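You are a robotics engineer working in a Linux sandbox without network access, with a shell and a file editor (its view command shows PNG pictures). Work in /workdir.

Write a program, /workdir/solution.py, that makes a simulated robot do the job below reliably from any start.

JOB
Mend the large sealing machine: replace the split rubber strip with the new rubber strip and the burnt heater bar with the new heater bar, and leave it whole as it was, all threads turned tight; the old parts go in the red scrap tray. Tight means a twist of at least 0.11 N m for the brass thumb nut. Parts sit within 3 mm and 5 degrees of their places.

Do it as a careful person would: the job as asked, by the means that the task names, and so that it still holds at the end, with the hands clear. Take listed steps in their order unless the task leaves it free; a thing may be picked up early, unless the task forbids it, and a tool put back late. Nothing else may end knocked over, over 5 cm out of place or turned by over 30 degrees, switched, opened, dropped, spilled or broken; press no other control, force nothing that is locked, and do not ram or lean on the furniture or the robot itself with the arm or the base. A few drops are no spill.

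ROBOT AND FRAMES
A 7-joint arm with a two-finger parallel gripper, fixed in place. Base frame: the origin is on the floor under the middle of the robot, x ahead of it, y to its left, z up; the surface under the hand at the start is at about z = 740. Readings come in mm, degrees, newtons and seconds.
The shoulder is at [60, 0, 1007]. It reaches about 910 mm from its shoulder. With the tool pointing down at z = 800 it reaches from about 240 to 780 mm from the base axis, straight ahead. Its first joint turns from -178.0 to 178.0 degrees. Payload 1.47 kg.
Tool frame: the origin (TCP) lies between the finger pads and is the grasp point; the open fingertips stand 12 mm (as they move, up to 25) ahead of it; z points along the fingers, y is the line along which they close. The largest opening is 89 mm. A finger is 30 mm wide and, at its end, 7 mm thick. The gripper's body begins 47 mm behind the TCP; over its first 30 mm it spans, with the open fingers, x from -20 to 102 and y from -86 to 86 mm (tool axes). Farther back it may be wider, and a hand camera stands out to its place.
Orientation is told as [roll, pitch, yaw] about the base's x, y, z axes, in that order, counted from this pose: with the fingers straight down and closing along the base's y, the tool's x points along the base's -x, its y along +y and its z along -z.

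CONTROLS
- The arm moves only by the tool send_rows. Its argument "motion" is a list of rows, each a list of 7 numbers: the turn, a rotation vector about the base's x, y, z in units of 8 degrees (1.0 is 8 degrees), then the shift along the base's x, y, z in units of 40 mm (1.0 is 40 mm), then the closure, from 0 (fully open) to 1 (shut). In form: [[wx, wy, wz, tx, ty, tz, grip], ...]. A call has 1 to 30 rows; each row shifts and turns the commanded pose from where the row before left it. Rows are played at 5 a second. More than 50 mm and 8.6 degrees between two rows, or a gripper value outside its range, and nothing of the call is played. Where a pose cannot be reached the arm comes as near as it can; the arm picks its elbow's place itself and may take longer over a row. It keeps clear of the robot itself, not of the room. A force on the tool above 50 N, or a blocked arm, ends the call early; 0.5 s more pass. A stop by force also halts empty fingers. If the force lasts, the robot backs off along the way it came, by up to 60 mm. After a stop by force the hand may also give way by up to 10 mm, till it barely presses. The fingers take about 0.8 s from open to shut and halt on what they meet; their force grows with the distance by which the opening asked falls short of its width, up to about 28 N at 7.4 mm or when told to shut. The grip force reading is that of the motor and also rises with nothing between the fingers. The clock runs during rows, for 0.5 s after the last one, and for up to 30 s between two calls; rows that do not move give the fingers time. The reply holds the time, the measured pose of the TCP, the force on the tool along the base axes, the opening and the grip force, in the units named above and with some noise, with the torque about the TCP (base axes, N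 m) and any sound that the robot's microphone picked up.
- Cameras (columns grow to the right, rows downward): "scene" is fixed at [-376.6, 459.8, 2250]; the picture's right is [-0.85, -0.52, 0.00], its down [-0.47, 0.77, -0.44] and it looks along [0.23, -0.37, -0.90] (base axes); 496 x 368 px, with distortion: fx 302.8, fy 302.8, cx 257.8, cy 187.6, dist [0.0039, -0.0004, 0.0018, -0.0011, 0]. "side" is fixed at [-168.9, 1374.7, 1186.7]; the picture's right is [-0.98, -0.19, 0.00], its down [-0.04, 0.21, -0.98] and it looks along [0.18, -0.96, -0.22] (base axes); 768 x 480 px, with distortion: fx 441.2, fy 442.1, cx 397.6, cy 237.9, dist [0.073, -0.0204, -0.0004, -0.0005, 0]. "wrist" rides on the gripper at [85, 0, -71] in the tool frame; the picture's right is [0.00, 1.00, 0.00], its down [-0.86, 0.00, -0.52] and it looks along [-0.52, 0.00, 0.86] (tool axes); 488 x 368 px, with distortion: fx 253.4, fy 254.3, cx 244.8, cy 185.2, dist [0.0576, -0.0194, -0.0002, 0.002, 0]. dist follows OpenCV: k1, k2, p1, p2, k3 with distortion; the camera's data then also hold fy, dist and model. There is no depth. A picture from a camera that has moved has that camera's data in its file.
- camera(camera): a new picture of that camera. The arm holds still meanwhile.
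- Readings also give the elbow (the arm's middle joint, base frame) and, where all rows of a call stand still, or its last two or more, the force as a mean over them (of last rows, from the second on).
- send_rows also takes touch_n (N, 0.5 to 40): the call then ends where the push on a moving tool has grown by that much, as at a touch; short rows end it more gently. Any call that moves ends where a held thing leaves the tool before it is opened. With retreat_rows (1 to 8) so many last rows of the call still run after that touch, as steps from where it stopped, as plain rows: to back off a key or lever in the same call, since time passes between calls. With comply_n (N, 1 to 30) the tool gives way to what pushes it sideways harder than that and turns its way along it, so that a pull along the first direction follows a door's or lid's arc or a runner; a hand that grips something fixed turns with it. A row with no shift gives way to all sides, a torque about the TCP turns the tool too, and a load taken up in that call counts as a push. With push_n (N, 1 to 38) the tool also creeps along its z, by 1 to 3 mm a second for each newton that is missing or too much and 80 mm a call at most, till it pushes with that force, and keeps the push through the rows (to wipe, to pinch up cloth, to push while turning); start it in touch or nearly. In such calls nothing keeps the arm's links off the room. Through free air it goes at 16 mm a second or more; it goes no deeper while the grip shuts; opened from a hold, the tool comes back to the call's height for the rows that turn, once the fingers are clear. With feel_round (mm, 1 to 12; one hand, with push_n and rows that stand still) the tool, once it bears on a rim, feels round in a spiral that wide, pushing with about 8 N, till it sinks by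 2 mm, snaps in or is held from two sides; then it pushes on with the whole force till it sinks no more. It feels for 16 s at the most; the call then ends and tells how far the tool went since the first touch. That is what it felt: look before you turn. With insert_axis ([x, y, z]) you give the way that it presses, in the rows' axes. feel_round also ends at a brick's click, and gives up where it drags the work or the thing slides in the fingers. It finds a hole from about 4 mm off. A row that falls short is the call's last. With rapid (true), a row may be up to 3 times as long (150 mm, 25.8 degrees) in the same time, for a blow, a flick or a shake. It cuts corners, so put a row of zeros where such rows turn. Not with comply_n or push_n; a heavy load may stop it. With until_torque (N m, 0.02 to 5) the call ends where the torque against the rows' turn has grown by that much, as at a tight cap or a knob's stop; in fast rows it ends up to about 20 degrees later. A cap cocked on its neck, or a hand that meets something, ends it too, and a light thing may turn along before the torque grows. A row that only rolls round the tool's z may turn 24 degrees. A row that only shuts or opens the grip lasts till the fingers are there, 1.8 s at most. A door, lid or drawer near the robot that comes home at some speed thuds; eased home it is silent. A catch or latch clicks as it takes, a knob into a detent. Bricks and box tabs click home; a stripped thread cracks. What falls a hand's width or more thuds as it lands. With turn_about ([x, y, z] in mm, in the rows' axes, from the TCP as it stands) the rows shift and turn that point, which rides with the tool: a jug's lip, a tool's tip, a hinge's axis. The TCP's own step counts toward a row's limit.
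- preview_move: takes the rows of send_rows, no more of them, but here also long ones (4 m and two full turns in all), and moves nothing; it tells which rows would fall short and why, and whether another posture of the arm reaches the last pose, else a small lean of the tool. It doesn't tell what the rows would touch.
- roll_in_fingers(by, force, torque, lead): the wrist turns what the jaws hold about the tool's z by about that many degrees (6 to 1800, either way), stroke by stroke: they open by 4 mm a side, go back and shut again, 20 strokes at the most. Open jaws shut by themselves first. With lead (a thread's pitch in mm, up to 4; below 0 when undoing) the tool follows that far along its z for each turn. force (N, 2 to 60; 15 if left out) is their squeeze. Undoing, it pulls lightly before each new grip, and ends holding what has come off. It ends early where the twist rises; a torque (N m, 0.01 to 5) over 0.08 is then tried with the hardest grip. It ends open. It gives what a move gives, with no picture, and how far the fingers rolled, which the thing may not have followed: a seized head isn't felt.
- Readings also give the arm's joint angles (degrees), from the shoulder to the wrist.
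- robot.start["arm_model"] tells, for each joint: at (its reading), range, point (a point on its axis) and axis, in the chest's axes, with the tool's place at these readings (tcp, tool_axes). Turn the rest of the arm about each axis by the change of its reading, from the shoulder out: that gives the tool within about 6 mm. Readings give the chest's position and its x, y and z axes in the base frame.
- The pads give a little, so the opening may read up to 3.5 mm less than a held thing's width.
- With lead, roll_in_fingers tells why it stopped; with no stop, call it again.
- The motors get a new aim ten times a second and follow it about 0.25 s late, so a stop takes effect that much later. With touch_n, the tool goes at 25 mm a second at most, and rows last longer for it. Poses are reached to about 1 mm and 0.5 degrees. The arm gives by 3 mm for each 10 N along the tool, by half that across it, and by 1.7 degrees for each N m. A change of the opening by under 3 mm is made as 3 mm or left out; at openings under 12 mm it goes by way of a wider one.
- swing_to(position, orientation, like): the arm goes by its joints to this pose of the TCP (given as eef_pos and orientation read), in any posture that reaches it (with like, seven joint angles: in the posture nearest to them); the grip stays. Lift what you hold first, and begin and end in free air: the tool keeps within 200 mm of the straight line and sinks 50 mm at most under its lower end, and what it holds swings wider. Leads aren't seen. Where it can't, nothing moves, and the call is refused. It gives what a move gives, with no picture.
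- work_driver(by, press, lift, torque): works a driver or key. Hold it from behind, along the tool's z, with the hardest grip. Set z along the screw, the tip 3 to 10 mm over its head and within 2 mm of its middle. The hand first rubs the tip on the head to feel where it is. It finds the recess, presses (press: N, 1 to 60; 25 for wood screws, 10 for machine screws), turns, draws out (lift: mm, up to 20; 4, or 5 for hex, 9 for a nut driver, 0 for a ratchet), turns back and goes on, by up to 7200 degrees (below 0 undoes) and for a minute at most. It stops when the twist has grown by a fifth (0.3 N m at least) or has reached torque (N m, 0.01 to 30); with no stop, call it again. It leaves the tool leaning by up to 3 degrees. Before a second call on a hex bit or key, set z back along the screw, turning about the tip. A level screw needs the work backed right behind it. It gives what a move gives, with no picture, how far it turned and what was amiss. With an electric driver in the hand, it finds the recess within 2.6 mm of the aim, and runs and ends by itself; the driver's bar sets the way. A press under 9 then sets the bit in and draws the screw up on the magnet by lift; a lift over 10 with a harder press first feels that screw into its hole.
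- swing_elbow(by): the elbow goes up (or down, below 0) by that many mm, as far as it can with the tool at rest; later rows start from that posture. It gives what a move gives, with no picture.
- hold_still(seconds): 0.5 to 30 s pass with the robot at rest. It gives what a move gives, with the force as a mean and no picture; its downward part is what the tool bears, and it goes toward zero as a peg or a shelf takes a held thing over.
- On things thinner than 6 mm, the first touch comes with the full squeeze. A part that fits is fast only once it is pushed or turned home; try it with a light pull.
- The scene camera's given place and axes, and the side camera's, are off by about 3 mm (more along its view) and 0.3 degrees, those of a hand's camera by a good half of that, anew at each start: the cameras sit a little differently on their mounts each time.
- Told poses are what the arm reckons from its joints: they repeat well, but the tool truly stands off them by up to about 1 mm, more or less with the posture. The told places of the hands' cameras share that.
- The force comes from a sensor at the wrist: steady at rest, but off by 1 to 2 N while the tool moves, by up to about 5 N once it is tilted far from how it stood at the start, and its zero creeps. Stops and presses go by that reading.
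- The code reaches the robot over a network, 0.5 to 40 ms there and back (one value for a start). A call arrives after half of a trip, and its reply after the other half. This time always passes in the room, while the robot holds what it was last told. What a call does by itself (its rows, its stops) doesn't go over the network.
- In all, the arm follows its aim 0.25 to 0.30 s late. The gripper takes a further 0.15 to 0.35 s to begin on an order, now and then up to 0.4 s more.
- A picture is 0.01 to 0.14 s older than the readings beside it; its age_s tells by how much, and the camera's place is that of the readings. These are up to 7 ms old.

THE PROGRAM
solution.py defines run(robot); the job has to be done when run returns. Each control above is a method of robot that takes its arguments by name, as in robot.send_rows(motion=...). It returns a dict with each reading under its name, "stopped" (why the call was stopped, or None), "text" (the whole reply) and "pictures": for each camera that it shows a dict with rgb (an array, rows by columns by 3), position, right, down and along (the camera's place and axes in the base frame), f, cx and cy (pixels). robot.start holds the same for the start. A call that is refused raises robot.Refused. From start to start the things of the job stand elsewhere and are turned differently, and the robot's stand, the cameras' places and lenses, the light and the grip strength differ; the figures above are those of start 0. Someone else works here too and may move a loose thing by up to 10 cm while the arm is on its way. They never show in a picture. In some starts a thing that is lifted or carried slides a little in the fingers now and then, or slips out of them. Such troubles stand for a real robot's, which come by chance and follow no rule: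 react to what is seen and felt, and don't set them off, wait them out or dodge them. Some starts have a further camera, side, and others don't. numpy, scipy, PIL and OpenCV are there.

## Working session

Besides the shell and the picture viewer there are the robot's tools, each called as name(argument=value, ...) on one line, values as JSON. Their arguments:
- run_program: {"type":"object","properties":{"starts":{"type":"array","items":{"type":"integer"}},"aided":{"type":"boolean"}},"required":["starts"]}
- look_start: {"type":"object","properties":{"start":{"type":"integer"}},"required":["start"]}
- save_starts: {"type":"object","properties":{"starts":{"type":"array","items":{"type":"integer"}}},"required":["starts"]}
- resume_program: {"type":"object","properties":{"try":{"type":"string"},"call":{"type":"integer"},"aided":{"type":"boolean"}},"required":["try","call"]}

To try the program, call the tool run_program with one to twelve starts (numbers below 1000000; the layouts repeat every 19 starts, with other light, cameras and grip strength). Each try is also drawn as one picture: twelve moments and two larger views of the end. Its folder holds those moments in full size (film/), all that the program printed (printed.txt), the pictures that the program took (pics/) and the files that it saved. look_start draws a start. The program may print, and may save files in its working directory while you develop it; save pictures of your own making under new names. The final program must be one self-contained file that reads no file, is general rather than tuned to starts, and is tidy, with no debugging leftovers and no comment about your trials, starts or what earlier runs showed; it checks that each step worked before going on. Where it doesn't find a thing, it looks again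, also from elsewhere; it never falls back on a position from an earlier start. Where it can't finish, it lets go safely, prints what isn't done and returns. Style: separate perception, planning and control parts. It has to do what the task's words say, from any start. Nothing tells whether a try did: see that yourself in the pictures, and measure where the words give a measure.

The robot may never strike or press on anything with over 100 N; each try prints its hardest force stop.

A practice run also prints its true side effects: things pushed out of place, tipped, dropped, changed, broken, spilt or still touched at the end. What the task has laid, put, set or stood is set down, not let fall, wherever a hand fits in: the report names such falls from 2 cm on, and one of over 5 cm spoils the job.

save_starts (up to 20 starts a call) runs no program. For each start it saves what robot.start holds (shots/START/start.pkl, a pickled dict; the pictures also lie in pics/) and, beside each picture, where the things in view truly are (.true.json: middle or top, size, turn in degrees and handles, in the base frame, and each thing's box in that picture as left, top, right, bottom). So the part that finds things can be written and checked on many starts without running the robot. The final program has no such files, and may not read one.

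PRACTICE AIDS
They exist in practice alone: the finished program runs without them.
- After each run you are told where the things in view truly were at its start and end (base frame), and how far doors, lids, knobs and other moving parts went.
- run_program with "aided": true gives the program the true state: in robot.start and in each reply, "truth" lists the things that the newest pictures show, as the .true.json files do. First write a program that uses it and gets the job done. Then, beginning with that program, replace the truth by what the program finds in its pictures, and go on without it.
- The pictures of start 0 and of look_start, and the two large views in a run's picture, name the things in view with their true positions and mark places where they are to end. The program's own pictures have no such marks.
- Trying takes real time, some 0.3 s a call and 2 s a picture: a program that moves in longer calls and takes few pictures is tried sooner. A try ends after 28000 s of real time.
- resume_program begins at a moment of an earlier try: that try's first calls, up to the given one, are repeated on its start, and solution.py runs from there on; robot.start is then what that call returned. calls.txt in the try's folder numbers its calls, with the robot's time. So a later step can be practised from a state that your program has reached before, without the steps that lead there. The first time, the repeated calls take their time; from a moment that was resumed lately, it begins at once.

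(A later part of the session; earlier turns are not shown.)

View /workdir/runs/045_start155/film.png

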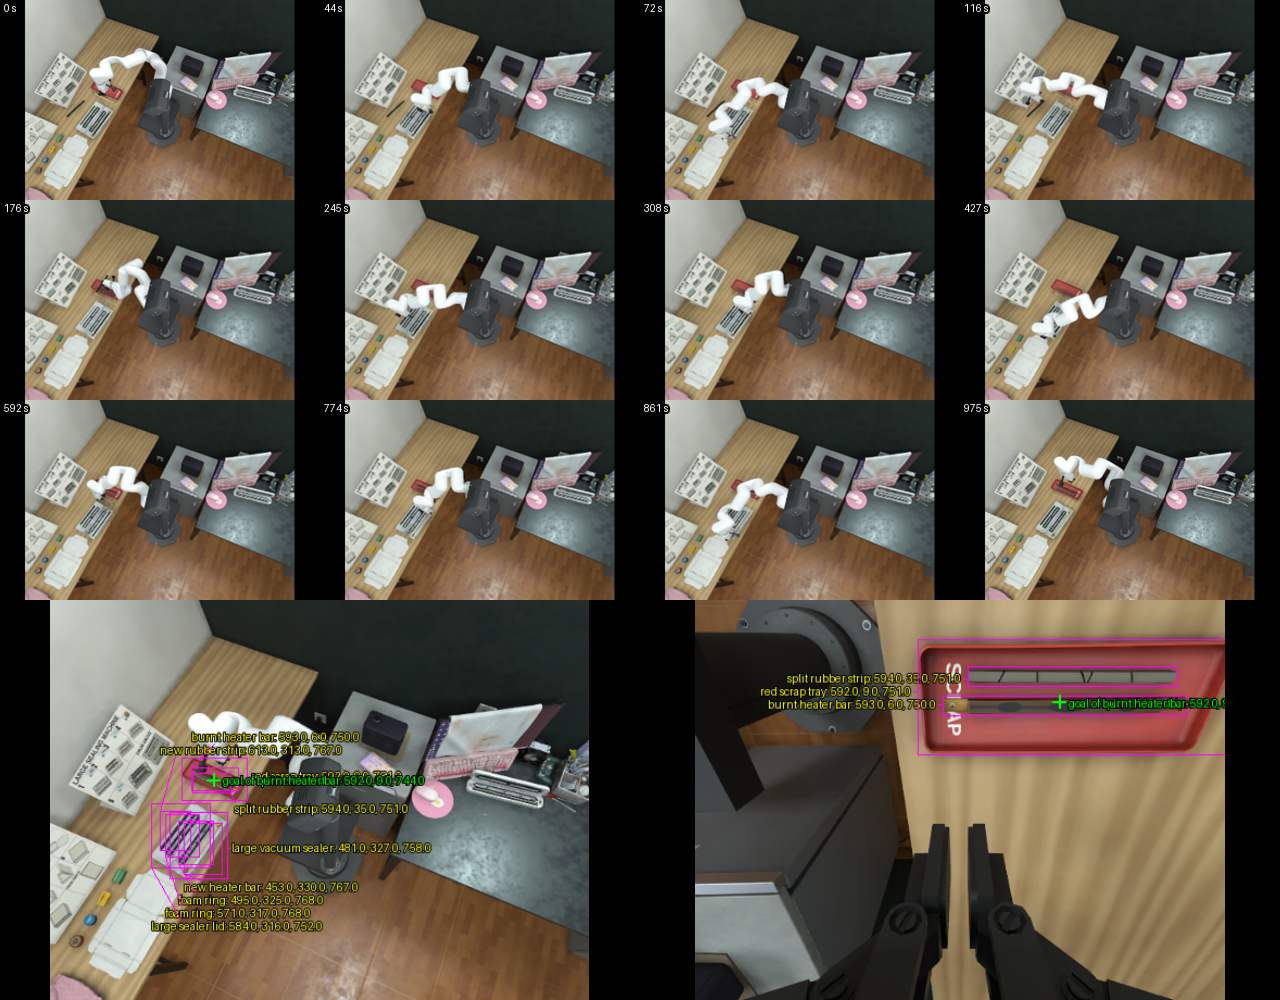

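run_program(starts=[159,160,161,162,163,164,165,166,167,168,169,170], aided=false)

```text
start 159: the program ran to its end; ended at 925 s after 534 calls; force stops 0; side effects: none; picture: runs/046_start159/film.png
truly, at the start (base frame, mm): large vacuum sealer middle [478.0, 267.0, 758.0], turned -96.0 degrees; new heater bar middle [689.0, 298.0, 746.0], turned -102.0 degrees; brass thumb nut middle [461.0, 391.0, 773.0], turned -96.0 degrees; brass thumb nut middle [438.0, 148.0, 773.0], turned -96.0 degrees; foam ring middle [491.0, 265.0, 768.0], turned -96.0 degrees; foam ring middle [567.0, 258.0, 768.0], turned -96.0 degrees; new rubber strip middle [750.0, 258.0, 747.0], turned -91.0 degrees; split rubber strip middle [609.0, 254.0, 767.0], turned -96.0 degrees; burnt heater bar middle [450.0, 269.0, 767.0], turned -96.0 degrees; scrap top [603.0, -30.0, 744.0], turned -93.0 degrees; red scrap tray middle [603.0, -30.0, 751.0], turned -93.0 degrees; large sealer lid middle [581.0, 257.0, 752.0], turned to 180.0 degrees (shut 0.0, open 180.0)
truly, at the end (base frame, mm): large vacuum sealer middle [477.0, 267.0, 758.0], turned -96.0 degrees; new heater bar middle [449.0, 269.0, 767.0], turned -95.0 degrees; brass thumb nut middle [461.0, 391.0, 773.0], turned 143.0 degrees; brass thumb nut middle [437.0, 148.0, 773.0], turned -56.0 degrees; foam ring middle [491.0, 265.0, 768.0], turned -96.0 degrees; foam ring middle [566.0, 258.0, 768.0], turned -96.0 degrees; new rubber strip middle [608.0, 254.0, 767.0], turned -96.0 degrees; split rubber strip middle [606.0, -2.0, 751.0], turned 177.0 degrees; burnt heater bar middle [603.0, -31.0, 750.0], turned 177.0 degrees; scrap top [603.0, -30.0, 744.0], turned -93.0 degrees; red scrap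 tray middle [603.0, -30.0, 751.0], turned -93.0 degrees; large sealer lid middle [580.0, 257.0, 752.0], turned to 180.0 degrees (shut 0.0, open 180.0)
truly, parts that move: large sealer lid turns from 0 (shut) to 180 (open) degrees: 180 at the start, 180 to 180 on the way, 180 at the end; white card box lid flap turns from 90 (shut) to 0 (open) degrees: 0 at the start, 0 to 0 on the way, 0 at the end; white card box right lid wing turns from 90 (shut) to 0 (open) degrees: 0 at the start, 0 to 0 on the way, 0 at the end; white card box lid turns from 90 (shut) to 0 (open) degrees: 0 at the start, 0 to 0 on the way, 0 at the end; white card box left lid wing turns from 90 (shut) to 0 (open) degrees: 0 at the start, 0 to 0 on the way, 0 at the end; white card box right back ear turns from 90 (shut) to 0 (open) degrees: 0 at the start, 0 to 0 on the way, 0 at the end
A nut is tight, at 0.16 N m.
A nut is tight, at 0.16 N m.

start 160: the program ran to its end; ended at 887 s after 500 calls; force stops 0; side effects: none; picture: runs/046_start160/film.png
truly, at the start (base frame, mm): large vacuum sealer middle [462.0, 368.0, 759.0], turned -90.0 degrees; new heater bar middle [515.0, 88.0, 746.0], turned 8.0 degrees; brass thumb nut middle [434.0, 489.0, 776.0], turned -90.0 degrees; brass thumb nut middle [434.0, 245.0, 774.0], turned -90.0 degrees; foam ring middle [476.0, 368.0, 769.0], turned -90.0 degrees; foam ring middle [552.0, 368.0, 769.0], turned -90.0 degrees; new rubber strip middle [699.0, 285.0, 747.0], turned -92.0 degrees; split rubber strip middle [594.0, 368.0, 768.0], turned -90.0 degrees; burnt heater bar middle [434.0, 368.0, 769.0], turned -90.0 degrees; scrap top [548.0, -24.0, 744.0], turned -90.0 degrees; red scrap tray middle [548.0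, -24.0, 751.0], turned -90.0 degrees
truly, at the end (base frame, mm): large vacuum sealer middle [464.0, 367.0, 759.0], turned -91.0 degrees; new heater bar middle [436.0, 368.0, 769.0], turned 90.0 degrees; brass thumb nut middle [437.0, 489.0, 776.0], turned 119.0 degrees; brass thumb nut middle [434.0, 245.0, 774.0], turned 7.0 degrees; foam ring middle [478.0, 367.0, 769.0], turned -91.0 degrees; foam ring middle [554.0, 366.0, 769.0], turned -91.0 degrees; new rubber strip middle [596.0, 366.0, 768.0], turned -91.0 degrees; split rubber strip middle [548.0, 3.0, 751.0], turned -180.0 degrees; burnt heater bar middle [549.0, -25.0, 750.0], turned -180.0 degrees; scrap top [548.0, -23.0, 744.0], turned -90.0 degrees; red scrap tray middle [548.0, -23.0, 751.0], turned -90.0 degrees
truly, parts that move: white card box right lid wing turns from 90 (shut) to 0 (open) degrees: -0 at the start, -0 to -0 on the way, -0 at the end; large sealer lid turns from 0 (shut) to 180 (open) degrees: 180 at the start, 179.9 to 180 on the way, 180 at the end; white card box lid flap turns from 90 (shut) to 0 (open) degrees: -0.2 at the start, -0.3 to -0.1 on the way, -0.2 at the end; white card box lid turns from 90 (shut) to 0 (open) degrees: 0 at the start, 0 to 0 on the way, -0 at the end; white card box left lid wing turns from 90 (shut) to 0 (open) degrees: 0 at the start, 0 to 0 on the way, 0 at the end; white card box right back ear turns from 90 (shut) to 0 (open) degrees: -0 at the start, -0 to -0 on the way, -0 at the end; white card box left back ear turns from 90 (shut) to 0 (open) degrees: 0 at the start, 0 to 0 on the way, 0 at the end; white card box back wall turns from 90 (shut) to 0 (open) degrees: -0 at the start, -0 to -0 on the way, 0 at the end
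A nut is tight, at 0.18 N m.
A nut is tight, at 0.20 N m.

start 161: the program ran to its end; ended at 868 s after 484 calls; force stops 0; side effects: none; picture: runs/046_start161/film.png
truly, at the start (base frame, mm): large vacuum sealer middle [531.0, 161.0, 758.0], turned -93.0 degrees; new heater bar middle [714.0, 176.0, 746.0], turned -90.0 degrees; brass thumb nut middle [509.0, 284.0, 773.0], turned -93.0 degrees; brass thumb nut middle [498.0, 40.0, 773.0], turned -93.0 degrees; foam ring middle [545.0, 160.0, 768.0], turned -93.0 degrees; foam ring middle [621.0, 157.0, 768.0], turned -93.0 degrees; new rubber strip middle [766.0, 184.0, 747.0], turned -96.0 degrees; split rubber strip middle [663.0, 155.0, 767.0], turned -93.0 degrees; burnt heater bar middle [503.0, 162.0, 767.0], turned -93.0 degrees; scrap top [586.0, -140.0, 744.0], turned -79.0 degrees; white card box lid flap middle [563.0, 419.0, 741.0], turned to 0.0 degrees (shut 90.0, open 0.0); white card box right lid wing middle [472.0, 498.0, 741.0], turned to 0.0 degrees (shut 90.0, open 0.0); large sealer lid middle [635.0, 156.0, 752.0], turned to 180.0 degrees (shut 0.0, open 180.0); white card box lid middle [563.0, 500.0, 741.0], turned to 0.0 degrees (shut 90.0, open 0.0); white card box left lid wing middle [654.0, 498.0, 741.0], turned to 0.0 degrees (shut 90.0, open 0.0); white card box right back ear middle [463.0, 587.0, 741.0], turned to 0.0 degrees (shut 90.0, open 0.0)
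truly, at the end (base frame, mm): large vacuum sealer middle [531.0, 161.0, 758.0], turned -93.0 degrees; new heater bar middle [503.0, 162.0, 767.0], turned -93.0 degrees; brass thumb nut middle [509.0, 284.0, 773.0], turned -7.0 degrees; brass thumb nut middle [497.0, 40.0, 773.0], turned -63.0 degrees; foam ring middle [545.0, 160.0, 768.0], turned -93.0 degrees; foam ring middle [621.0, 156.0, 768.0], turned -93.0 degrees; new rubber strip middle [663.0, 154.0, 767.0], turned -93.0 degrees; split rubber strip middle [582.0, -114.0, 751.0], turned -169.0 degrees; burnt heater bar middle [587.0, -142.0, 750.0], turned -169.0 degrees; scrap top [586.0, -140.0, 744.0], turned -79.0 degrees; red scrap tray middle [586.0, -140.0, 751.0], turned -79.0 degrees; large sealer lid middle [634.0, 156.0, 752.0], turned to 180.0 degrees (shut 0.0, open 180.0)
truly, parts that move: white card box lid flap turns from 90 (shut) to 0 (open) degrees: 0 at the start, 0 to 0 on the way, 0 at the end; white card box right lid wing turns from 90 (shut) to 0 (open) degrees: 0 at the start, 0 to 0 on the way, 0 at the end; large sealer lid turns from 0 (shut) to 180 (open) degrees: 180 at the start, 180 to 180 on the way, 180 at the end; white card box lid turns from 90 (shut) to 0 (open) degrees: 0 at the start, 0 to 0 on the way, 0 at the end; white card box left lid wing turns from 90 (shut) to 0 (open) degrees: 0 at the start, 0 to 0 on the way, 0 at the end; white card box right back ear turns from 90 (shut) to 0 (open) degrees: 0 at the start, 0 to 0 on the way, 0 at the end
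A nut is tight, at 0.16 N m.
A nut is tight, at 0.20 N m.

start 162: the program ran to its end; ended at 875 s after 503 calls; force stops 0; side effects: none; picture: runs/046_start162/film.png
truly, at the start (base frame, mm): large vacuum sealer middle [431.0, 241.0, 758.0], turned -94.0 degrees; new heater bar middle [608.0, 210.0, 746.0], turned -93.0 degrees; brass thumb nut middle [412.0, 365.0, 773.0], turned -94.0 degrees; brass thumb nut middle [394.0, 122.0, 773.0], turned -94.0 degrees; foam ring middle [445.0, 240.0, 768.0], turned -94.0 degrees; foam ring middle [521.0, 234.0, 768.0], turned -94.0 degrees; new rubber strip middle [648.0, 215.0, 747.0], turned -90.0 degrees; split rubber strip middle [563.0, 231.0, 767.0], turned -94.0 degrees; burnt heater bar middle [403.0, 243.0, 767.0], turned -94.0 degrees; scrap top [481.0, -88.0, 744.0], turned -74.0 degrees; large sealer lid middle [534.0, 233.0, 752.0], turned to 180.0 degrees (shut 0.0, open 180.0); red scrap tray middle [481.0, -88.0, 751.0], turned -74.0 degrees
truly, at the end (base frame, mm): large vacuum sealer middle [430.0, 241.0, 758.0], turned -94.0 degrees; new heater bar middle [402.0, 243.0, 767.0], turned -94.0 degrees; brass thumb nut middle [411.0, 365.0, 773.0], turned 140.0 degrees; brass thumb nut middle [393.0, 121.0, 773.0], turned -22.0 degrees; foam ring middle [444.0, 240.0, 768.0], turned -94.0 degrees; foam ring middle [519.0, 234.0, 768.0], turned -94.0 degrees; new rubber strip middle [561.0, 231.0, 767.0], turned -94.0 degrees; split rubber strip middle [475.0, -62.0, 751.0], turned -164.0 degrees; burnt heater bar middle [481.0, -89.0, 750.0], turned -164.0 degrees; scrap top [481.0, -87.0, 744.0], turned -74.0 degrees; red scrap tray middle [481.0, -87.0,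 751.0], turned -74.0 degrees; large sealer lid middle [533.0, 233.0, 752.0], turned to 180.0 degrees (shut 0.0, open 180.0); leaflet middle [797.0, 143.0, 873.0], turned -98.0 degrees
truly, parts that move: large sealer lid turns from 0 (shut) to 180 (open) degrees: 180 at the start, 180 to 180 on the way, 180 at the end; white card box right lid wing turns from 90 (shut) to 0 (open) degrees: 0 at the start, 0 to 0 on the way, 0 at the end; white card box right back ear turns from 90 (shut) to 0 (open) degrees: 0 at the start, 0 to 0 on the way, 0 at the end; white card box lid flap turns from 90 (shut) to 0 (open) degrees: 0 at the start, 0 to 0 on the way, 0 at the end; white card box lid turns from 90 (shut) to 0 (open) degrees: 0 at the start, 0 to 0 on the way, 0 at the end; white card box left lid wing turns from 90 (shut) to 0 (open) degrees: 0 at the start, 0 to 0 on the way, 0 at the end; white card box back wall turns from 90 (shut) to 0 (open) degrees: -0 at the start, -0 to -0 on the way, -0 at the end
A nut is tight, at 0.18 N m.
A nut is tight, at 0.19 N m.

start 163: the program ran to its end; ended at 877 s after 490 calls; force stops 0; side effects: none; picture: runs/046_start163/film.png
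truly, at the start (base frame, mm): large vacuum sealer middle [432.0, 359.0, 759.0], turned -95.0 degrees; new heater bar middle [515.0, 132.0, 746.0], turned 173.0 degrees; brass thumb nut middle [414.0, 482.0, 775.0], turned -95.0 degrees; brass thumb nut middle [394.0, 239.0, 774.0], turned -95.0 degrees; foam ring middle [446.0, 357.0, 769.0], turned -95.0 degrees; foam ring middle [522.0, 351.0, 769.0], turned -95.0 degrees; new rubber strip middle [665.0, 286.0, 747.0], turned -113.0 degrees; split rubber strip middle [563.0, 347.0, 768.0], turned -95.0 degrees; burnt heater bar middle [404.0, 361.0, 768.0], turned -95.0 degrees; scrap top [564.0, 5.0, 744.0], turned -103.0 degrees; large sealer lid middle [535.0, 350.0, 753.0], turned to 180.0 degrees (shut 0.0, open 180.0)
truly, at the end (base frame, mm): large vacuum sealer middle [432.0, 358.0, 759.0], turned -95.0 degrees; new heater bar middle [404.0, 360.0, 768.0], turned 85.0 degrees; brass thumb nut middle [414.0, 482.0, 775.0], turned 62.0 degrees; brass thumb nut middle [393.0, 239.0, 774.0], turned -50.0 degrees; foam ring middle [446.0, 357.0, 769.0], turned -95.0 degrees; foam ring middle [521.0, 350.0, 769.0], turned -95.0 degrees; new rubber strip middle [563.0, 347.0, 768.0], turned -95.0 degrees; split rubber strip middle [572.0, 31.0, 751.0], turned 166.0 degrees; burnt heater bar middle [565.0, 3.0, 750.0], turned 167.0 degrees; scrap top [564.0, 5.0, 744.0], turned -103.0 degrees; red scrap tray middle [564.0, 5.0, 751.0], turned -103.0 degrees; large sealer lid middle [535.0, 349.0, 753.0], turned to 180.0 degrees (shut 0.0, open 180.0)
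truly, parts that move: large sealer lid turns from 0 (shut) to 180 (open) degrees: 180 at the start, 180 to 180 on the way, 180 at the end; white card box right lid wing turns from 90 (shut) to 0 (open) degrees: 0.1 at the start, 0 to 0.1 on the way, 0 at the end; white card box lid flap turns from 90 (shut) to 0 (open) degrees: -0.6 at the start, -0.6 to -0.2 on the way, -0.3 at the end; white card box lid turns from 90 (shut) to 0 (open) degrees: 0.1 at the start, 0 to 0.1 on the way, 0 at the end; white card box left lid wing turns from 90 (shut) to 0 (open) degrees: -0 at the start, -0 to -0 on the way, -0 at the end; white card box right back ear turns from 90 (shut) to 0 (open) degrees: 0 at the start, 0 to 0 on the way, 0 at the end
A nut is tight, at 0.16 N m.
A nut is tight, at 0.16 N m.

start 164: the program ran to its end; ended at 616 s after 358 calls; force stops 0; side effects: none; picture: runs/046_start164/film.png
truly, at the start (base frame, mm): large vacuum sealer middle [397.0, 288.0, 758.0], turned -94.0 degrees; new heater bar middle [603.0, 246.0, 746.0], turned -95.0 degrees; brass thumb nut middle [377.0, 412.0, 773.0], turned -94.0 degrees; brass thumb nut middle [361.0, 168.0, 773.0], turned -94.0 degrees; foam ring middle [411.0, 287.0, 768.0], turned -94.0 degrees; foam ring middle [487.0, 282.0, 768.0], turned -94.0 degrees; new rubber strip middle [649.0, 279.0, 747.0], turned -87.0 degrees; split rubber strip middle [529.0, 279.0, 767.0], turned -94.0 degrees; burnt heater bar middle [369.0, 290.0, 767.0], turned -94.0 degrees; scrap top [500.0, -32.0, 744.0], turned -91.0 degrees; large sealer lid middle [500.0, 281.0, 752.0], turned to 180.0 degrees (shut 0.0, open 180.0); white card box lid flap middle [463.0, 519.0, 741.0],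 turned to 0.0 degrees (shut 90.0, open 0.0); white card box right lid wing middle [372.0, 598.0, 741.0], turned to 0.0 degrees (shut 90.0, open 0.0); white card box lid middle [463.0, 600.0, 741.0], turned to 0.0 degrees (shut 90.0, open 0.0); white card box left lid wing middle [554.0, 598.0, 741.0], turned to 0.0 degrees (shut 90.0, open 0.0)
truly, at the end (base frame, mm): large vacuum sealer middle [397.0, 288.0, 758.0], turned -94.0 degrees; new heater bar middle [603.0, 246.0, 746.0], turned -95.0 degrees; brass thumb nut middle [409.0, 418.0, 774.0], turned 42.0 degrees; brass thumb nut middle [402.0, 163.0, 773.0], turned 43.0 degrees; foam ring middle [410.0, 287.0, 768.0], turned -94.0 degrees; foam ring middle [486.0, 282.0, 768.0], turned -94.0 degrees; new rubber strip middle [528.0, 279.0, 767.0], turned -94.0 degrees; split rubber strip middle [502.0, -6.0, 751.0], turned 178.0 degrees; burnt heater bar middle [369.0, 290.0, 767.0], turned -94.0 degrees; scrap top [501.0, -32.0, 744.0], turned -91.0 degrees; large sealer lid middle [500.0, 281.0, 752.0], turned to 180.0 degrees (shut 0.0, open 180.0); white card box lid flap middle [463.0, 519.0, 741.0], turned to 0.0 degrees (shut 90.0, open 0.0); white card box right lid wing middle [372.0, 598.0, 741.0], turned to 0.0 degrees (shut 90.0, open 0.0); white card box lid middle [463.0, 600.0, 741.0], turned to 0.0 degrees (shut 90.0, open 0.0); white card box left lid wing middle [554.0, 598.0, 741.0], turned to 0.0 degrees (shut 90.0, open 0.0); white card box right back ear middle [363.0, 687.0, 741.0], turned to 0.0 degrees (shut 90.0, open 0.0)
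truly, parts that move: large sealer lid turns from 0 (shut) to 180 (open) degrees: 180 at the start, 180 to 180 on the way, 180 at the end; white card box lid flap turns from 90 (shut) to 0 (open) degrees: 0 at the start, 0 to 0 on the way, 0 at the end; white card box right lid wing turns from 90 (shut) to 0 (open) degrees: 0 at the start, 0 to 0 on the way, 0 at the end; white card box lid turns from 90 (shut) to 0 (open) degrees: 0 at the start, 0 to 0 on the way, 0 at the end; white card box left lid wing turns from 90 (shut) to 0 (open) degrees: 0 at the start, 0 to 0 on the way, 0 at the end; white card box right back ear turns from 90 (shut) to 0 (open) degrees: 0 at the start, 0 to 0 on the way, 0 at the end; white card box back wall turns from 90 (shut) to 0 (open) degrees: -0 at the start, -0 to -0 on the way, -0 at the end
Trouble: the thumb nut slipped from the fingers.
Trouble: the fingers did not close on the thumb nut as they should.
Trouble: the fingers did not close on the thumb nut as they should.
Trouble: the fingers did not close on the thumb nut as they should.
Trouble: the fingers did not close on the thumb nut as they should.
Trouble: the fingers did not close on the thumb nut as they should.
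Trouble: the fingers did not close on the thumb nut as they should.
Trouble: the fingers did not close on the thumb nut as they should.
Gave up, as the fingers did not close on the thumb nut as they should. Not done: undo the second nut; scrap the burnt bar; put in the new bar; bed the new bar in its recess; put back the first nut; tighten the first nut; put back the second nut; tighten the second nut; see that the split strip is in the tray; see that the burnt bar is in the tray.

start 165: the program ran to its end; ended at 952 s after 555 calls; force stops 0; side effects: none; picture: runs/046_start165/film.png
truly, at the start (base frame, mm): large vacuum sealer middle [396.0, 252.0, 758.0], turned -88.0 degrees; new heater bar middle [604.0, 238.0, 746.0], turned -90.0 degrees; brass thumb nut middle [364.0, 373.0, 773.0], turned -88.0 degrees; brass thumb nut middle [373.0, 129.0, 773.0], turned -88.0 degrees; foam ring middle [410.0, 253.0, 768.0], turned -88.0 degrees; foam ring middle [486.0, 256.0, 768.0], turned -88.0 degrees; new rubber strip middle [654.0, 297.0, 747.0], turned -91.0 degrees; split rubber strip middle [528.0, 257.0, 767.0], turned -88.0 degrees; burnt heater bar middle [368.0, 251.0, 767.0], turned -88.0 degrees; scrap top [484.0, -22.0, 744.0], turned -98.0 degrees; white card box right lid wing middle [372.0, 598.0, 741.0], turned to 0.0 degrees (shut 90.0, open 0.0); white card box lid flap middle [463.0, 519.0, 741.0], turned to 0.0 degrees (shut 90.0, open 0.0); white card box right back ear middle [363.0, 687.0, 741.0], turned to 0.0 degrees (shut 90.0, open 0.0)
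truly, at the end (base frame, mm): large vacuum sealer middle [396.0, 252.0, 758.0], turned -88.0 degrees; new heater bar middle [368.0, 251.0, 767.0], turned -88.0 degrees; brass thumb nut middle [364.0, 373.0, 773.0], turned 159.0 degrees; brass thumb nut middle [372.0, 129.0, 773.0], turned 28.0 degrees; foam ring middle [410.0, 253.0, 768.0], turned -88.0 degrees; foam ring middle [486.0, 255.0, 768.0], turned -88.0 degrees; new rubber strip middle [528.0, 257.0, 767.0], turned -88.0 degrees; split rubber strip middle [489.0, 4.0, 751.0], turned 171.0 degrees; burnt heater bar middle [484.0, -25.0, 750.0], turned 172.0 degrees; scrap top [484.0, -22.0, 744.0], turned -98.0 degrees; red scrap tray middle [484.0, -22.0, 751.0], turned -98.0 degrees; large sealer lid middle [499.0, 256.0, 752.0], turned to 180.0 degrees (shut 0.0, open 180.0); leaflet middle [811.0, 184.0, 873.0], turned -98.0 degrees
truly, parts that move: white card box right lid wing turns from 90 (shut) to 0 (open) degrees: 0 at the start, 0 to 0 on the way, 0 at the end; white card box lid flap turns from 90 (shut) to 0 (open) degrees: 0 at the start, 0 to 0 on the way, 0 at the end; white card box right back ear turns from 90 (shut) to 0 (open) degrees: 0 at the start, 0 to 0 on the way, 0 at the end; large sealer lid turns from 0 (shut) to 180 (open) degrees: 180 at the start, 180 to 180 on the way, 180 at the end; white card box lid turns from 90 (shut) to 0 (open) degrees: 0 at the start, 0 to 0 on the way, 0 at the end; white card box left lid wing turns from 90 (shut) to 0 (open) degrees: 0 at the start, 0 to 0 on the way, 0 at the end
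A nut is tight, at 0.16 N m.
A nut is tight, at 0.18 N m.

start 166: the program ran to its end; ended at 991 s after 573 calls; force stops 0; side effects: none; picture: runs/046_start166/film.png
truly, at the start (base frame, mm): large vacuum sealer middle [308.0, 337.0, 758.0], turned -53.0 degrees; new heater bar middle [445.0, 481.0, 746.0], turned -46.0 degrees; brass thumb nut middle [213.0, 418.0, 773.0], turned -53.0 degrees; brass thumb nut middle [359.0, 223.0, 773.0], turned -53.0 degrees; foam ring middle [320.0, 346.0, 768.0], turned -53.0 degrees; foam ring middle [381.0, 391.0, 768.0], turned -53.0 degrees; new rubber strip middle [452.0, 553.0, 745.0], turned 145.0 degrees; split rubber strip middle [414.0, 417.0, 767.0], turned -53.0 degrees; burnt heater bar middle [286.0, 321.0, 767.0], turned -53.0 degrees; scrap top [607.0, 182.0, 744.0], turned -35.0 degrees; red scrap tray middle [607.0, 182.0, 751.0], turned -35.0 degrees; large sealer lid middle [391.0, 400.0, 752.0], turned to 180.0 degrees (shut 0.0, open 180.0)
truly, at the end (base frame, mm): large vacuum sealer middle [307.0, 337.0, 758.0], turned -53.0 degrees; new heater bar middle [285.0, 320.0, 767.0], turned -53.0 degrees; brass thumb nut middle [212.0, 417.0, 773.0], turned 47.0 degrees; brass thumb nut middle [358.0, 222.0, 773.0], turned 57.0 degrees; foam ring middle [319.0, 345.0, 768.0], turned -53.0 degrees; foam ring middle [380.0, 390.0, 768.0], turned -53.0 degrees; new rubber strip middle [413.0, 416.0, 767.0], turned 127.0 degrees; split rubber strip middle [587.0, 198.0, 751.0], turned -125.0 degrees; burnt heater bar middle [610.0, 180.0, 750.0], turned -125.0 degrees; scrap top [607.0, 182.0, 744.0], turned -35.0 degrees; red scrap tray middle [607.0, 182.0, 751.0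], turned -35.0 degrees; large sealer lid middle [390.0, 399.0, 752.0], turned to 180.0 degrees (shut 0.0, open 180.0)
truly, parts that move: large sealer lid turns from 0 (shut) to 180 (open) degrees: 180 at the start, 180 to 180 on the way, 180 at the end; white card box lid flap turns from 90 (shut) to 0 (open) degrees: 0 at the start, 0 to 0 on the way, 0 at the end; white card box right lid wing turns from 90 (shut) to 0 (open) degrees: 0 at the start, 0 to 0 on the way, 0 at the end; white card box lid turns from 90 (shut) to 0 (open) degrees: 0 at the start, 0 to 0 on the way, 0 at the end; white card box left lid wing turns from 90 (shut) to 0 (open) degrees: 0 at the start, 0 to 0 on the way, 0 at the end; white card box right back ear turns from 90 (shut) to 0 (open) degrees: 0 at the start, 0 to 0 on the way, 0 at the end; white card box back wall turns from 90 (shut) to 0 (open) degrees: -0 at the start, -0 to -0 on the way, -0 at the end; white card box left back ear turns from 90 (shut) to 0 (open) degrees: 0 at the start, 0 to 0 on the way, 0 at the end
A nut is tight, at 0.17 N m.
A nut is tight, at 0.17 N m.

start 167: the program ran to its end; ended at 1052 s after 583 calls; force stops 0; side effects: none; picture: runs/046_start167/film.png
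truly, at the start (base frame, mm): large vacuum sealer middle [479.0, 328.0, 758.0], turned -94.0 degrees; new heater bar middle [653.0, 265.0, 746.0], turned -90.0 degrees; brass thumb nut middle [460.0, 452.0, 773.0], turned -94.0 degrees; brass thumb nut middle [442.0, 208.0, 773.0], turned -94.0 degrees; foam ring middle [493.0, 327.0, 768.0], turned -94.0 degrees; foam ring middle [569.0, 321.0, 768.0], turned -94.0 degrees; new rubber strip middle [748.0, 264.0, 745.0], turned 95.0 degrees; split rubber strip middle [611.0, 318.0, 767.0], turned -94.0 degrees; burnt heater bar middle [451.0, 330.0, 767.0], turned -94.0 degrees; scrap top [603.0, -13.0, 744.0], turned -111.0 degrees; red scrap tray middle [603.0, -13.0, 751.0], turned -111.0 degrees; large sealer lid middle [582.0, 320.0, 752.0], turned to 180.0 degrees (shut 0.0, open 180.0)
truly, at the end (base frame, mm): large vacuum sealer middle [478.0, 328.0, 758.0], turned -94.0 degrees; new heater bar middle [450.0, 331.0, 767.0], turned -94.0 degrees; brass thumb nut middle [460.0, 452.0, 773.0], turned 117.0 degrees; brass thumb nut middle [441.0, 209.0, 773.0], turned 12.0 degrees; foam ring middle [492.0, 327.0, 768.0], turned -94.0 degrees; foam ring middle [568.0, 322.0, 768.0], turned -94.0 degrees; new rubber strip middle [610.0, 318.0, 767.0], turned 86.0 degrees; split rubber strip middle [615.0, 11.0, 751.0], turned -22.0 degrees; burnt heater bar middle [603.0, -14.0, 750.0], turned 159.0 degrees; scrap top [604.0, -13.0, 744.0], turned -111.0 degrees; red scrap tray middle [604.0, -13.0, 751.0], turned -111.0 degrees; large sealer lid middle [582.0, 321.0, 752.0], turned to 180.0 degrees (shut 0.0, open 180.0)
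truly, parts that move: large sealer lid turns from 0 (shut) to 180 (open) degrees: 180 at the start, 180 to 180 on the way, 180 at the end; white card box right lid wing turns from 90 (shut) to 0 (open) degrees: 0 at the start, 0 to 0 on the way, 0 at the end; white card box lid flap turns from 90 (shut) to 0 (open) degrees: 0 at the start, 0 to 0 on the way, 0 at the end; white card box lid turns from 90 (shut) to 0 (open) degrees: 0 at the start, 0 to 0 on the way, 0 at the end; white card box left lid wing turns from 90 (shut) to 0 (open) degrees: 0 at the start, 0 to 0 on the way, 0 at the end; white card box right back ear turns from 90 (shut) to 0 (open) degrees: 0 at the start, 0 to 0 on the way, 0 at the end; white card box left back ear turns from 90 (shut) to 0 (open) degrees: 0 at the start, 0 to 0 on the way, 0 at the end
A nut is tight, at 0.18 N m.
A nut is tight, at 0.19 N m.

start 168: the program ran to its end; ended at 1015 s after 563 calls; force stops 0; side effects: none; picture: runs/046_start168/film.png
truly, at the start (base frame, mm): large vacuum sealer middle [476.0, 363.0, 759.0], turned -90.0 degrees; new heater bar middle [691.0, 334.0, 746.0], turned -104.0 degrees; brass thumb nut middle [448.0, 485.0, 776.0], turned -90.0 degrees; brass thumb nut middle [447.0, 241.0, 774.0], turned -90.0 degrees; foam ring middle [490.0, 363.0, 769.0], turned -90.0 degrees; foam ring middle [566.0, 363.0, 769.0], turned -90.0 degrees; new rubber strip middle [495.0, 130.0, 745.0], turned 23.0 degrees; split rubber strip middle [608.0, 363.0, 768.0], turned -90.0 degrees; burnt heater bar middle [448.0, 364.0, 769.0], turned -90.0 degrees; scrap top [569.0, -24.0, 744.0], turned -81.0 degrees; large sealer lid middle [579.0, 363.0, 753.0], turned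 to 180.0 degrees (shut 0.0, open 180.0); white card box lid flap middle [513.0, 519.0, 741.0], turned to -0.2 degrees (shut 90.0, open 0.0); white card box right lid wing middle [422.0, 598.0, 742.0], turned to -0.0 degrees (shut 90.0, open 0.0)
truly, at the end (base frame, mm): large vacuum sealer middle [477.0, 363.0, 759.0], turned -91.0 degrees; new heater bar middle [449.0, 363.0, 769.0], turned -91.0 degrees; brass thumb nut middle [450.0, 485.0, 776.0], turned 128.0 degrees; brass thumb nut middle [447.0, 241.0, 774.0], turned 16.0 degrees; foam ring middle [491.0, 363.0, 769.0], turned -91.0 degrees; foam ring middle [567.0, 362.0, 769.0], turned -91.0 degrees; new rubber strip middle [609.0, 361.0, 768.0], turned 89.0 degrees; split rubber strip middle [565.0, 4.0, 751.0], turned -170.0 degrees; burnt heater bar middle [571.0, -23.0, 750.0], turned -171.0 degrees; scrap top [569.0, -23.0, 744.0], turned -81.0 degrees; red scrap tray middle [569.0, -23.0, 751.0], turned -81.0 degrees
truly, parts that move: large sealer lid turns from 0 (shut) to 180 (open) degrees: 180 at the start, 180 to 180 on the way, 180 at the end; white card box lid flap turns from 90 (shut) to 0 (open) degrees: -0.2 at the start, -0.3 to -0.2 on the way, -0.2 at the end; white card box right lid wing turns from 90 (shut) to 0 (open) degrees: -0 at the start, -0 to -0 on the way, -0 at the end; white card box lid turns from 90 (shut) to 0 (open) degrees: 0 at the start, 0 to 0 on the way, -0 at the end; white card box left lid wing turns from 90 (shut) to 0 (open) degrees: 0 at the start, 0 to 0.1 on the way, 0.1 at the end; white card box right back ear turns from 90 (shut) to 0 (open) degrees: -0 at the start, -0 to -0 on the way, -0 at the end; white card box back wall turns from 90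 (shut) to 0 (open) degrees: 0 at the start, 0 to 0 on the way, -0 at the end
A nut is tight, at 0.20 N m.
A nut is tight, at 0.18 N m.

start 169: the program ran to its end; ended at 878 s after 505 calls; force stops 0; side effects: none; picture: runs/046_start169/film.png
truly, at the start (base frame, mm): large vacuum sealer middle [474.0, 204.0, 758.0], turned -93.0 degrees; new heater bar middle [672.0, 250.0, 746.0], turned -80.0 degrees; brass thumb nut middle [452.0, 328.0, 773.0], turned -93.0 degrees; brass thumb nut middle [439.0, 84.0, 773.0], turned -93.0 degrees; foam ring middle [488.0, 204.0, 768.0], turned -93.0 degrees; foam ring middle [564.0, 200.0, 768.0], turned -93.0 degrees; new rubber strip middle [736.0, 209.0, 747.0], turned -95.0 degrees; split rubber strip middle [606.0, 197.0, 767.0], turned -93.0 degrees; burnt heater bar middle [446.0, 206.0, 767.0], turned -93.0 degrees; scrap top [592.0, -59.0, 744.0], turned -95.0 degrees; red scrap tray middle [592.0, -59.0, 751.0], turned -95.0 degrees; large sealer lid middle [577.0, 199.0, 752.0], turned to 180.0 degrees (shut 0.0, open 180.0)
truly, at the end (base frame, mm): large vacuum sealer middle [473.0, 205.0, 758.0], turned -93.0 degrees; new heater bar middle [445.0, 206.0, 767.0], turned -93.0 degrees; brass thumb nut middle [451.0, 328.0, 773.0], turned -155.0 degrees; brass thumb nut middle [438.0, 84.0, 773.0], turned 72.0 degrees; foam ring middle [487.0, 204.0, 768.0], turned -93.0 degrees; foam ring middle [563.0, 200.0, 768.0], turned -93.0 degrees; new rubber strip middle [604.0, 198.0, 767.0], turned -93.0 degrees; split rubber strip middle [596.0, -32.0, 751.0], turned 174.0 degrees; burnt heater bar middle [592.0, -60.0, 750.0], turned 176.0 degrees; scrap top [592.0,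 -59.0, 744.0], turned -95.0 degrees; red scrap tray middle [592.0, -59.0, 751.0], turned -95.0 degrees; large sealer lid middle [576.0, 199.0, 752.0], turned to 180.0 degrees (shut 0.0, open 180.0)
truly, parts that move: large sealer lid turns from 0 (shut) to 180 (open) degrees: 180 at the start, 180 to 180 on the way, 180 at the end; white card box right lid wing turns from 90 (shut) to 0 (open) degrees: 0 at the start, 0 to 0 on the way, 0 at the end; white card box lid flap turns from 90 (shut) to 0 (open) degrees: 0 at the start, 0 to 0 on the way, 0 at the end; white card box lid turns from 90 (shut) to 0 (open) degrees: 0 at the start, 0 to 0 on the way, 0 at the end; white card box right back ear turns from 90 (shut) to 0 (open) degrees: 0 at the start, 0 to 0 on the way, 0 at the end; white card box left lid wing turns from 90 (shut) to 0 (open) degrees: 0 at the start, 0 to 0 on the way, 0 at the end
A nut is tight, at 0.20 N m.
A nut is tight, at 0.20 N m.

start 170: the program ran to its end; ended at 963 s after 555 calls; force stops 0; side effects: none; picture: runs/046_start170/film.png
truly, at the start (base frame, mm): large vacuum sealer middle [236.0, 427.0, 758.0], turned -53.0 degrees; new heater bar middle [416.0, 508.0, 746.0], turned -45.0 degrees; brass thumb nut middle [140.0, 508.0, 773.0], turned -53.0 degrees; brass thumb nut middle [287.0, 313.0, 773.0], turned -53.0 degrees; foam ring middle [247.0, 436.0, 768.0], turned -53.0 degrees; foam ring middle [308.0, 482.0, 768.0], turned -53.0 degrees; new rubber strip middle [422.0, 589.0, 745.0], turned -45.0 degrees; split rubber strip middle [341.0, 507.0, 767.0], turned -53.0 degrees; burnt heater bar middle [214.0, 410.0, 767.0], turned -53.0 degrees; scrap top [566.0, 238.0, 744.0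], turned -48.0 degrees; large sealer lid middle [318.0, 490.0, 752.0], turned to 180.0 degrees (shut 0.0, open 180.0); white card box lid flap middle [137.0, 589.0, 741.0], turned to 0.0 degrees (shut 90.0, open 0.0); white card box right lid wing middle [17.0, 580.0, 741.0], turned to 0.0 degrees (shut 90.0, open 0.0); white card box lid middle [79.0, 646.0, 741.0], turned to 0.0 degrees (shut 90.0, open 0.0); white card box left lid wing middle [146.0, 709.0, 741.0], turned to 0.0 degrees (shut 90.0, open 0.0)
truly, at the end (base frame, mm): large vacuum sealer middle [235.0, 427.0, 758.0], turned -53.0 degrees; new heater bar middle [213.0, 410.0, 767.0], turned -53.0 degrees; brass thumb nut middle [139.0, 507.0, 773.0], turned -36.0 degrees; brass thumb nut middle [286.0, 312.0, 773.0], turned 100.0 degrees; foam ring middle [246.0, 435.0, 768.0], turned -53.0 degrees; foam ring middle [307.0, 481.0, 768.0], turned -53.0 degrees; new rubber strip middle [341.0, 506.0, 767.0], turned 127.0 degrees; split rubber strip middle [550.0, 258.0, 751.0], turned -139.0 degrees; burnt heater bar middle [569.0, 236.0, 750.0], turned -139.0 degrees; scrap top [566.0, 238.0, 744.0], turned -48.0 degrees; red scrap tray middle [566.0, 238.0, 751.0], turned -48.0 degrees; large sealer lid middle [318.0, 489.0, 752.0], turned to 180.0 degrees (shut 0.0, open 180.0)
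truly, parts that move: large sealer lid turns from 0 (shut) to 180 (open) degrees: 180 at the start, 180 to 180 on the way, 180 at the end; white card box lid flap turns from 90 (shut) to 0 (open) degrees: 0 at the start, 0 to 0 on the way, 0 at the end; white card box right lid wing turns from 90 (shut) to 0 (open) degrees: 0 at the start, 0 to 0 on the way, 0 at the end; white card box lid turns from 90 (shut) to 0 (open) degrees: 0 at the start, 0 to 0 on the way, 0 at the end; white card box left lid wing turns from 90 (shut) to 0 (open) degrees: 0 at the start, 0 to 0 on the way, 0 at the end; white card box right back ear turns from 90 (shut) to 0 (open) degrees: 0 at the start, 0 to 0 on the way, 0 at the end
A nut is tight, at 0.20 N m.
A nut is tight, at 0.15 N m.
```

```bash
cd /workdir && cp solution.py dev/solution_046.py && ls runs/046_start164/pics | tail -42 | grep png | tr '\n' ' '; sed -n 215,300p runs/046_start164/calls.txt | cut -c1-200
```

```text
274_wrist.png 279_wrist.png 282_wrist.png 293_wrist.png 298_wrist.png 301_wrist.png 309_wrist.png 313_wrist.png 316_wrist.png 328_wrist.png 332_wrist.png 336_wrist.png 347_wrist.png 351_wrist.png 355_wrist.png 366_wrist.png 370_wrist.png 373_wrist.png 385_wrist.png 389_wrist.png 392_wrist.png 215 388.5 s send_rows
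216 391.7 s send_rows
217 392.7 s send_rows
218 394.1 s send_rows
219 397.2 s send_rows
220 398.5 s send_rows
221 399.8 s send_rows
222 403.0 s send_rows
223 404.4 s send_rows
224 407.6 s send_rows
225 408.9 s send_rows
226 410.2 s send_rows
227 413.4 s send_rows
228 414.4 s send_rows
229 415.8 s send_rows
230 418.9 s send_rows
231 420.7 s send_rows
232 422.3 s send_rows
233 423.7 s send_rows
234 427.9 s send_rows
235 428.8 s send_rows
236 428.8 s camera
237 430.5 s send_rows
238 434.9 s send_rows
239 435.8 s send_rows
240 435.8 s camera
241 436.9 s send_rows
242 437.8 s send_rows
243 437.9 s camera
244 438.9 s send_rows
245 439.9 s send_rows
246 442.2 s send_rows
247 443.8 s send_rows
248 445.2 s send_rows
249 449.2 s send_rows
250 450.5 s send_rows
251 452.5 s send_rows
252 456.7 s send_rows
253 457.7 s send_rows
254 457.7 s camera
255 458.7 s send_rows
256 463.1 s send_rows
257 464.1 s send_rows
258 464.1 s camera
259 465.1 s send_rows
260 466.1 s send_rows
261 466.1 s camera
262 467.1 s send_rows
263 468.1 s send_rows
264 470.4 s send_rows
265 471.8 s send_rows
266 473.2 s send_rows
267 477.8 s send_rows
268 478.7 s send_rows
269 478.8 s camera
270 479.8 s send_rows
271 484.1 s send_rows
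272 485.1 s send_rows
273 485.1 s camera
274 486.1 s send_rows
275 487.1 s send_rows
276 487.1 s camera
277 488.2 s send_rows
278 489.1 s send_rows
279 491.3 s send_rows
280 492.7 s send_rows
281 493.9 s send_rows
282 497.8 s send_rows
283 499.4 s send_rows
284 501.0 s send_rows
285 505.1 s send_rows
286 506.1 s send_rows
287 506.1 s camera
288 507.2 s send_rows
289 511.5 s send_rows
290 512.5 s send_rows
291 512.5 s camera
292 513.5 s send_rows
293 514.5 s send_rows
294 514.5 s camera
295 515.6 s send_rows
296 516.5 s send_rows
297 518.7 s send_rows
298 520.1 s send_rows
299 521.5 s send_rows
300 525.4 s send_rows
```

View /workdir/runs/046_start164/film.png

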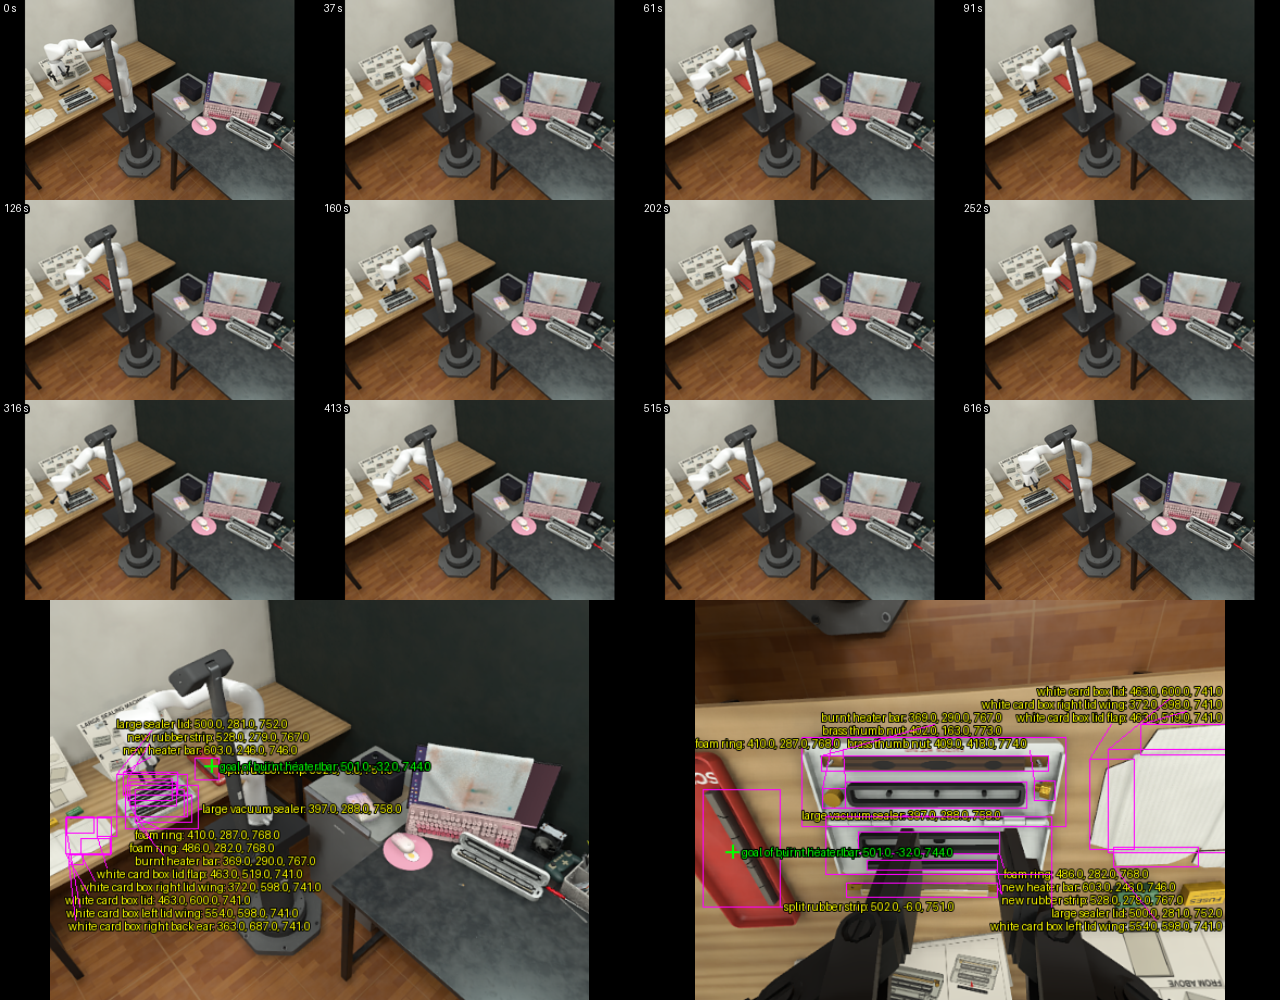

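```bash
cd /workdir && ls runs/046_start164/pics | grep png | tr '\n' ' '; cat runs/046_start164/pics/274_wrist.json | head -c 900; python - <<'E'
import cv2,glob,numpy as np
fs=sorted(glob.glob('runs/046_start164/pics/*wrist.png'))[-24:]
ims=[]
for f in fs[:6]+fs[-3:]:
    im=cv2.imread(f); im=(255*(im/255)**.8).astype(np.uint8)
    c=cv2.resize(im[60:300,124:364],None,fx=1.8,fy=1.8,interpolation=cv2.INTER_CUBIC); cv2.putText(c,f[-13:-10],(5,20),0,.7,(0,0,255),2); ims.append(c)
cv2.imwrite('dev/a.png',np.vstack([np.hstack(ims[i:i+3]) for i in (0,3,6)]))
E
```

```text
000_scene.png 000_side.png 000_wrist.png 005_wrist.png 009_wrist.png 012_wrist.png 016_wrist.png 019_wrist.png 023_wrist.png 026_wrist.png 030_wrist.png 034_wrist.png 038_wrist.png 042_wrist.png 046_wrist.png 052_wrist.png 073_wrist.png 083_wrist.png 088_wrist.png 093_wrist.png 096_wrist.png 107_wrist.png 146_wrist.png 209_wrist.png 274_wrist.png 279_wrist.png 282_wrist.png 293_wrist.png 298_wrist.png 301_wrist.png 309_wrist.png 313_wrist.png 316_wrist.png 328_wrist.png 332_wrist.png 336_wrist.png 347_wrist.png 351_wrist.png 355_wrist.png 366_wrist.png 370_wrist.png 373_wrist.png 385_wrist.png 389_wrist.png 392_wrist.png {"position": [366.3, 401.7, 1031.4], "right": [0.6556, 0.755, 0.0015], "down": [0.6472, -0.5631, 0.5138], "along": [0.3888, -0.3358, -0.8579], "f": 253.4, "cx": 244.8, "cy": 185.2, "fy": 254.3, "dist": [0.0576, -0.0194, -0.0002, 0.002, 0], "model": "radial", "age_s": 0.118}
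```

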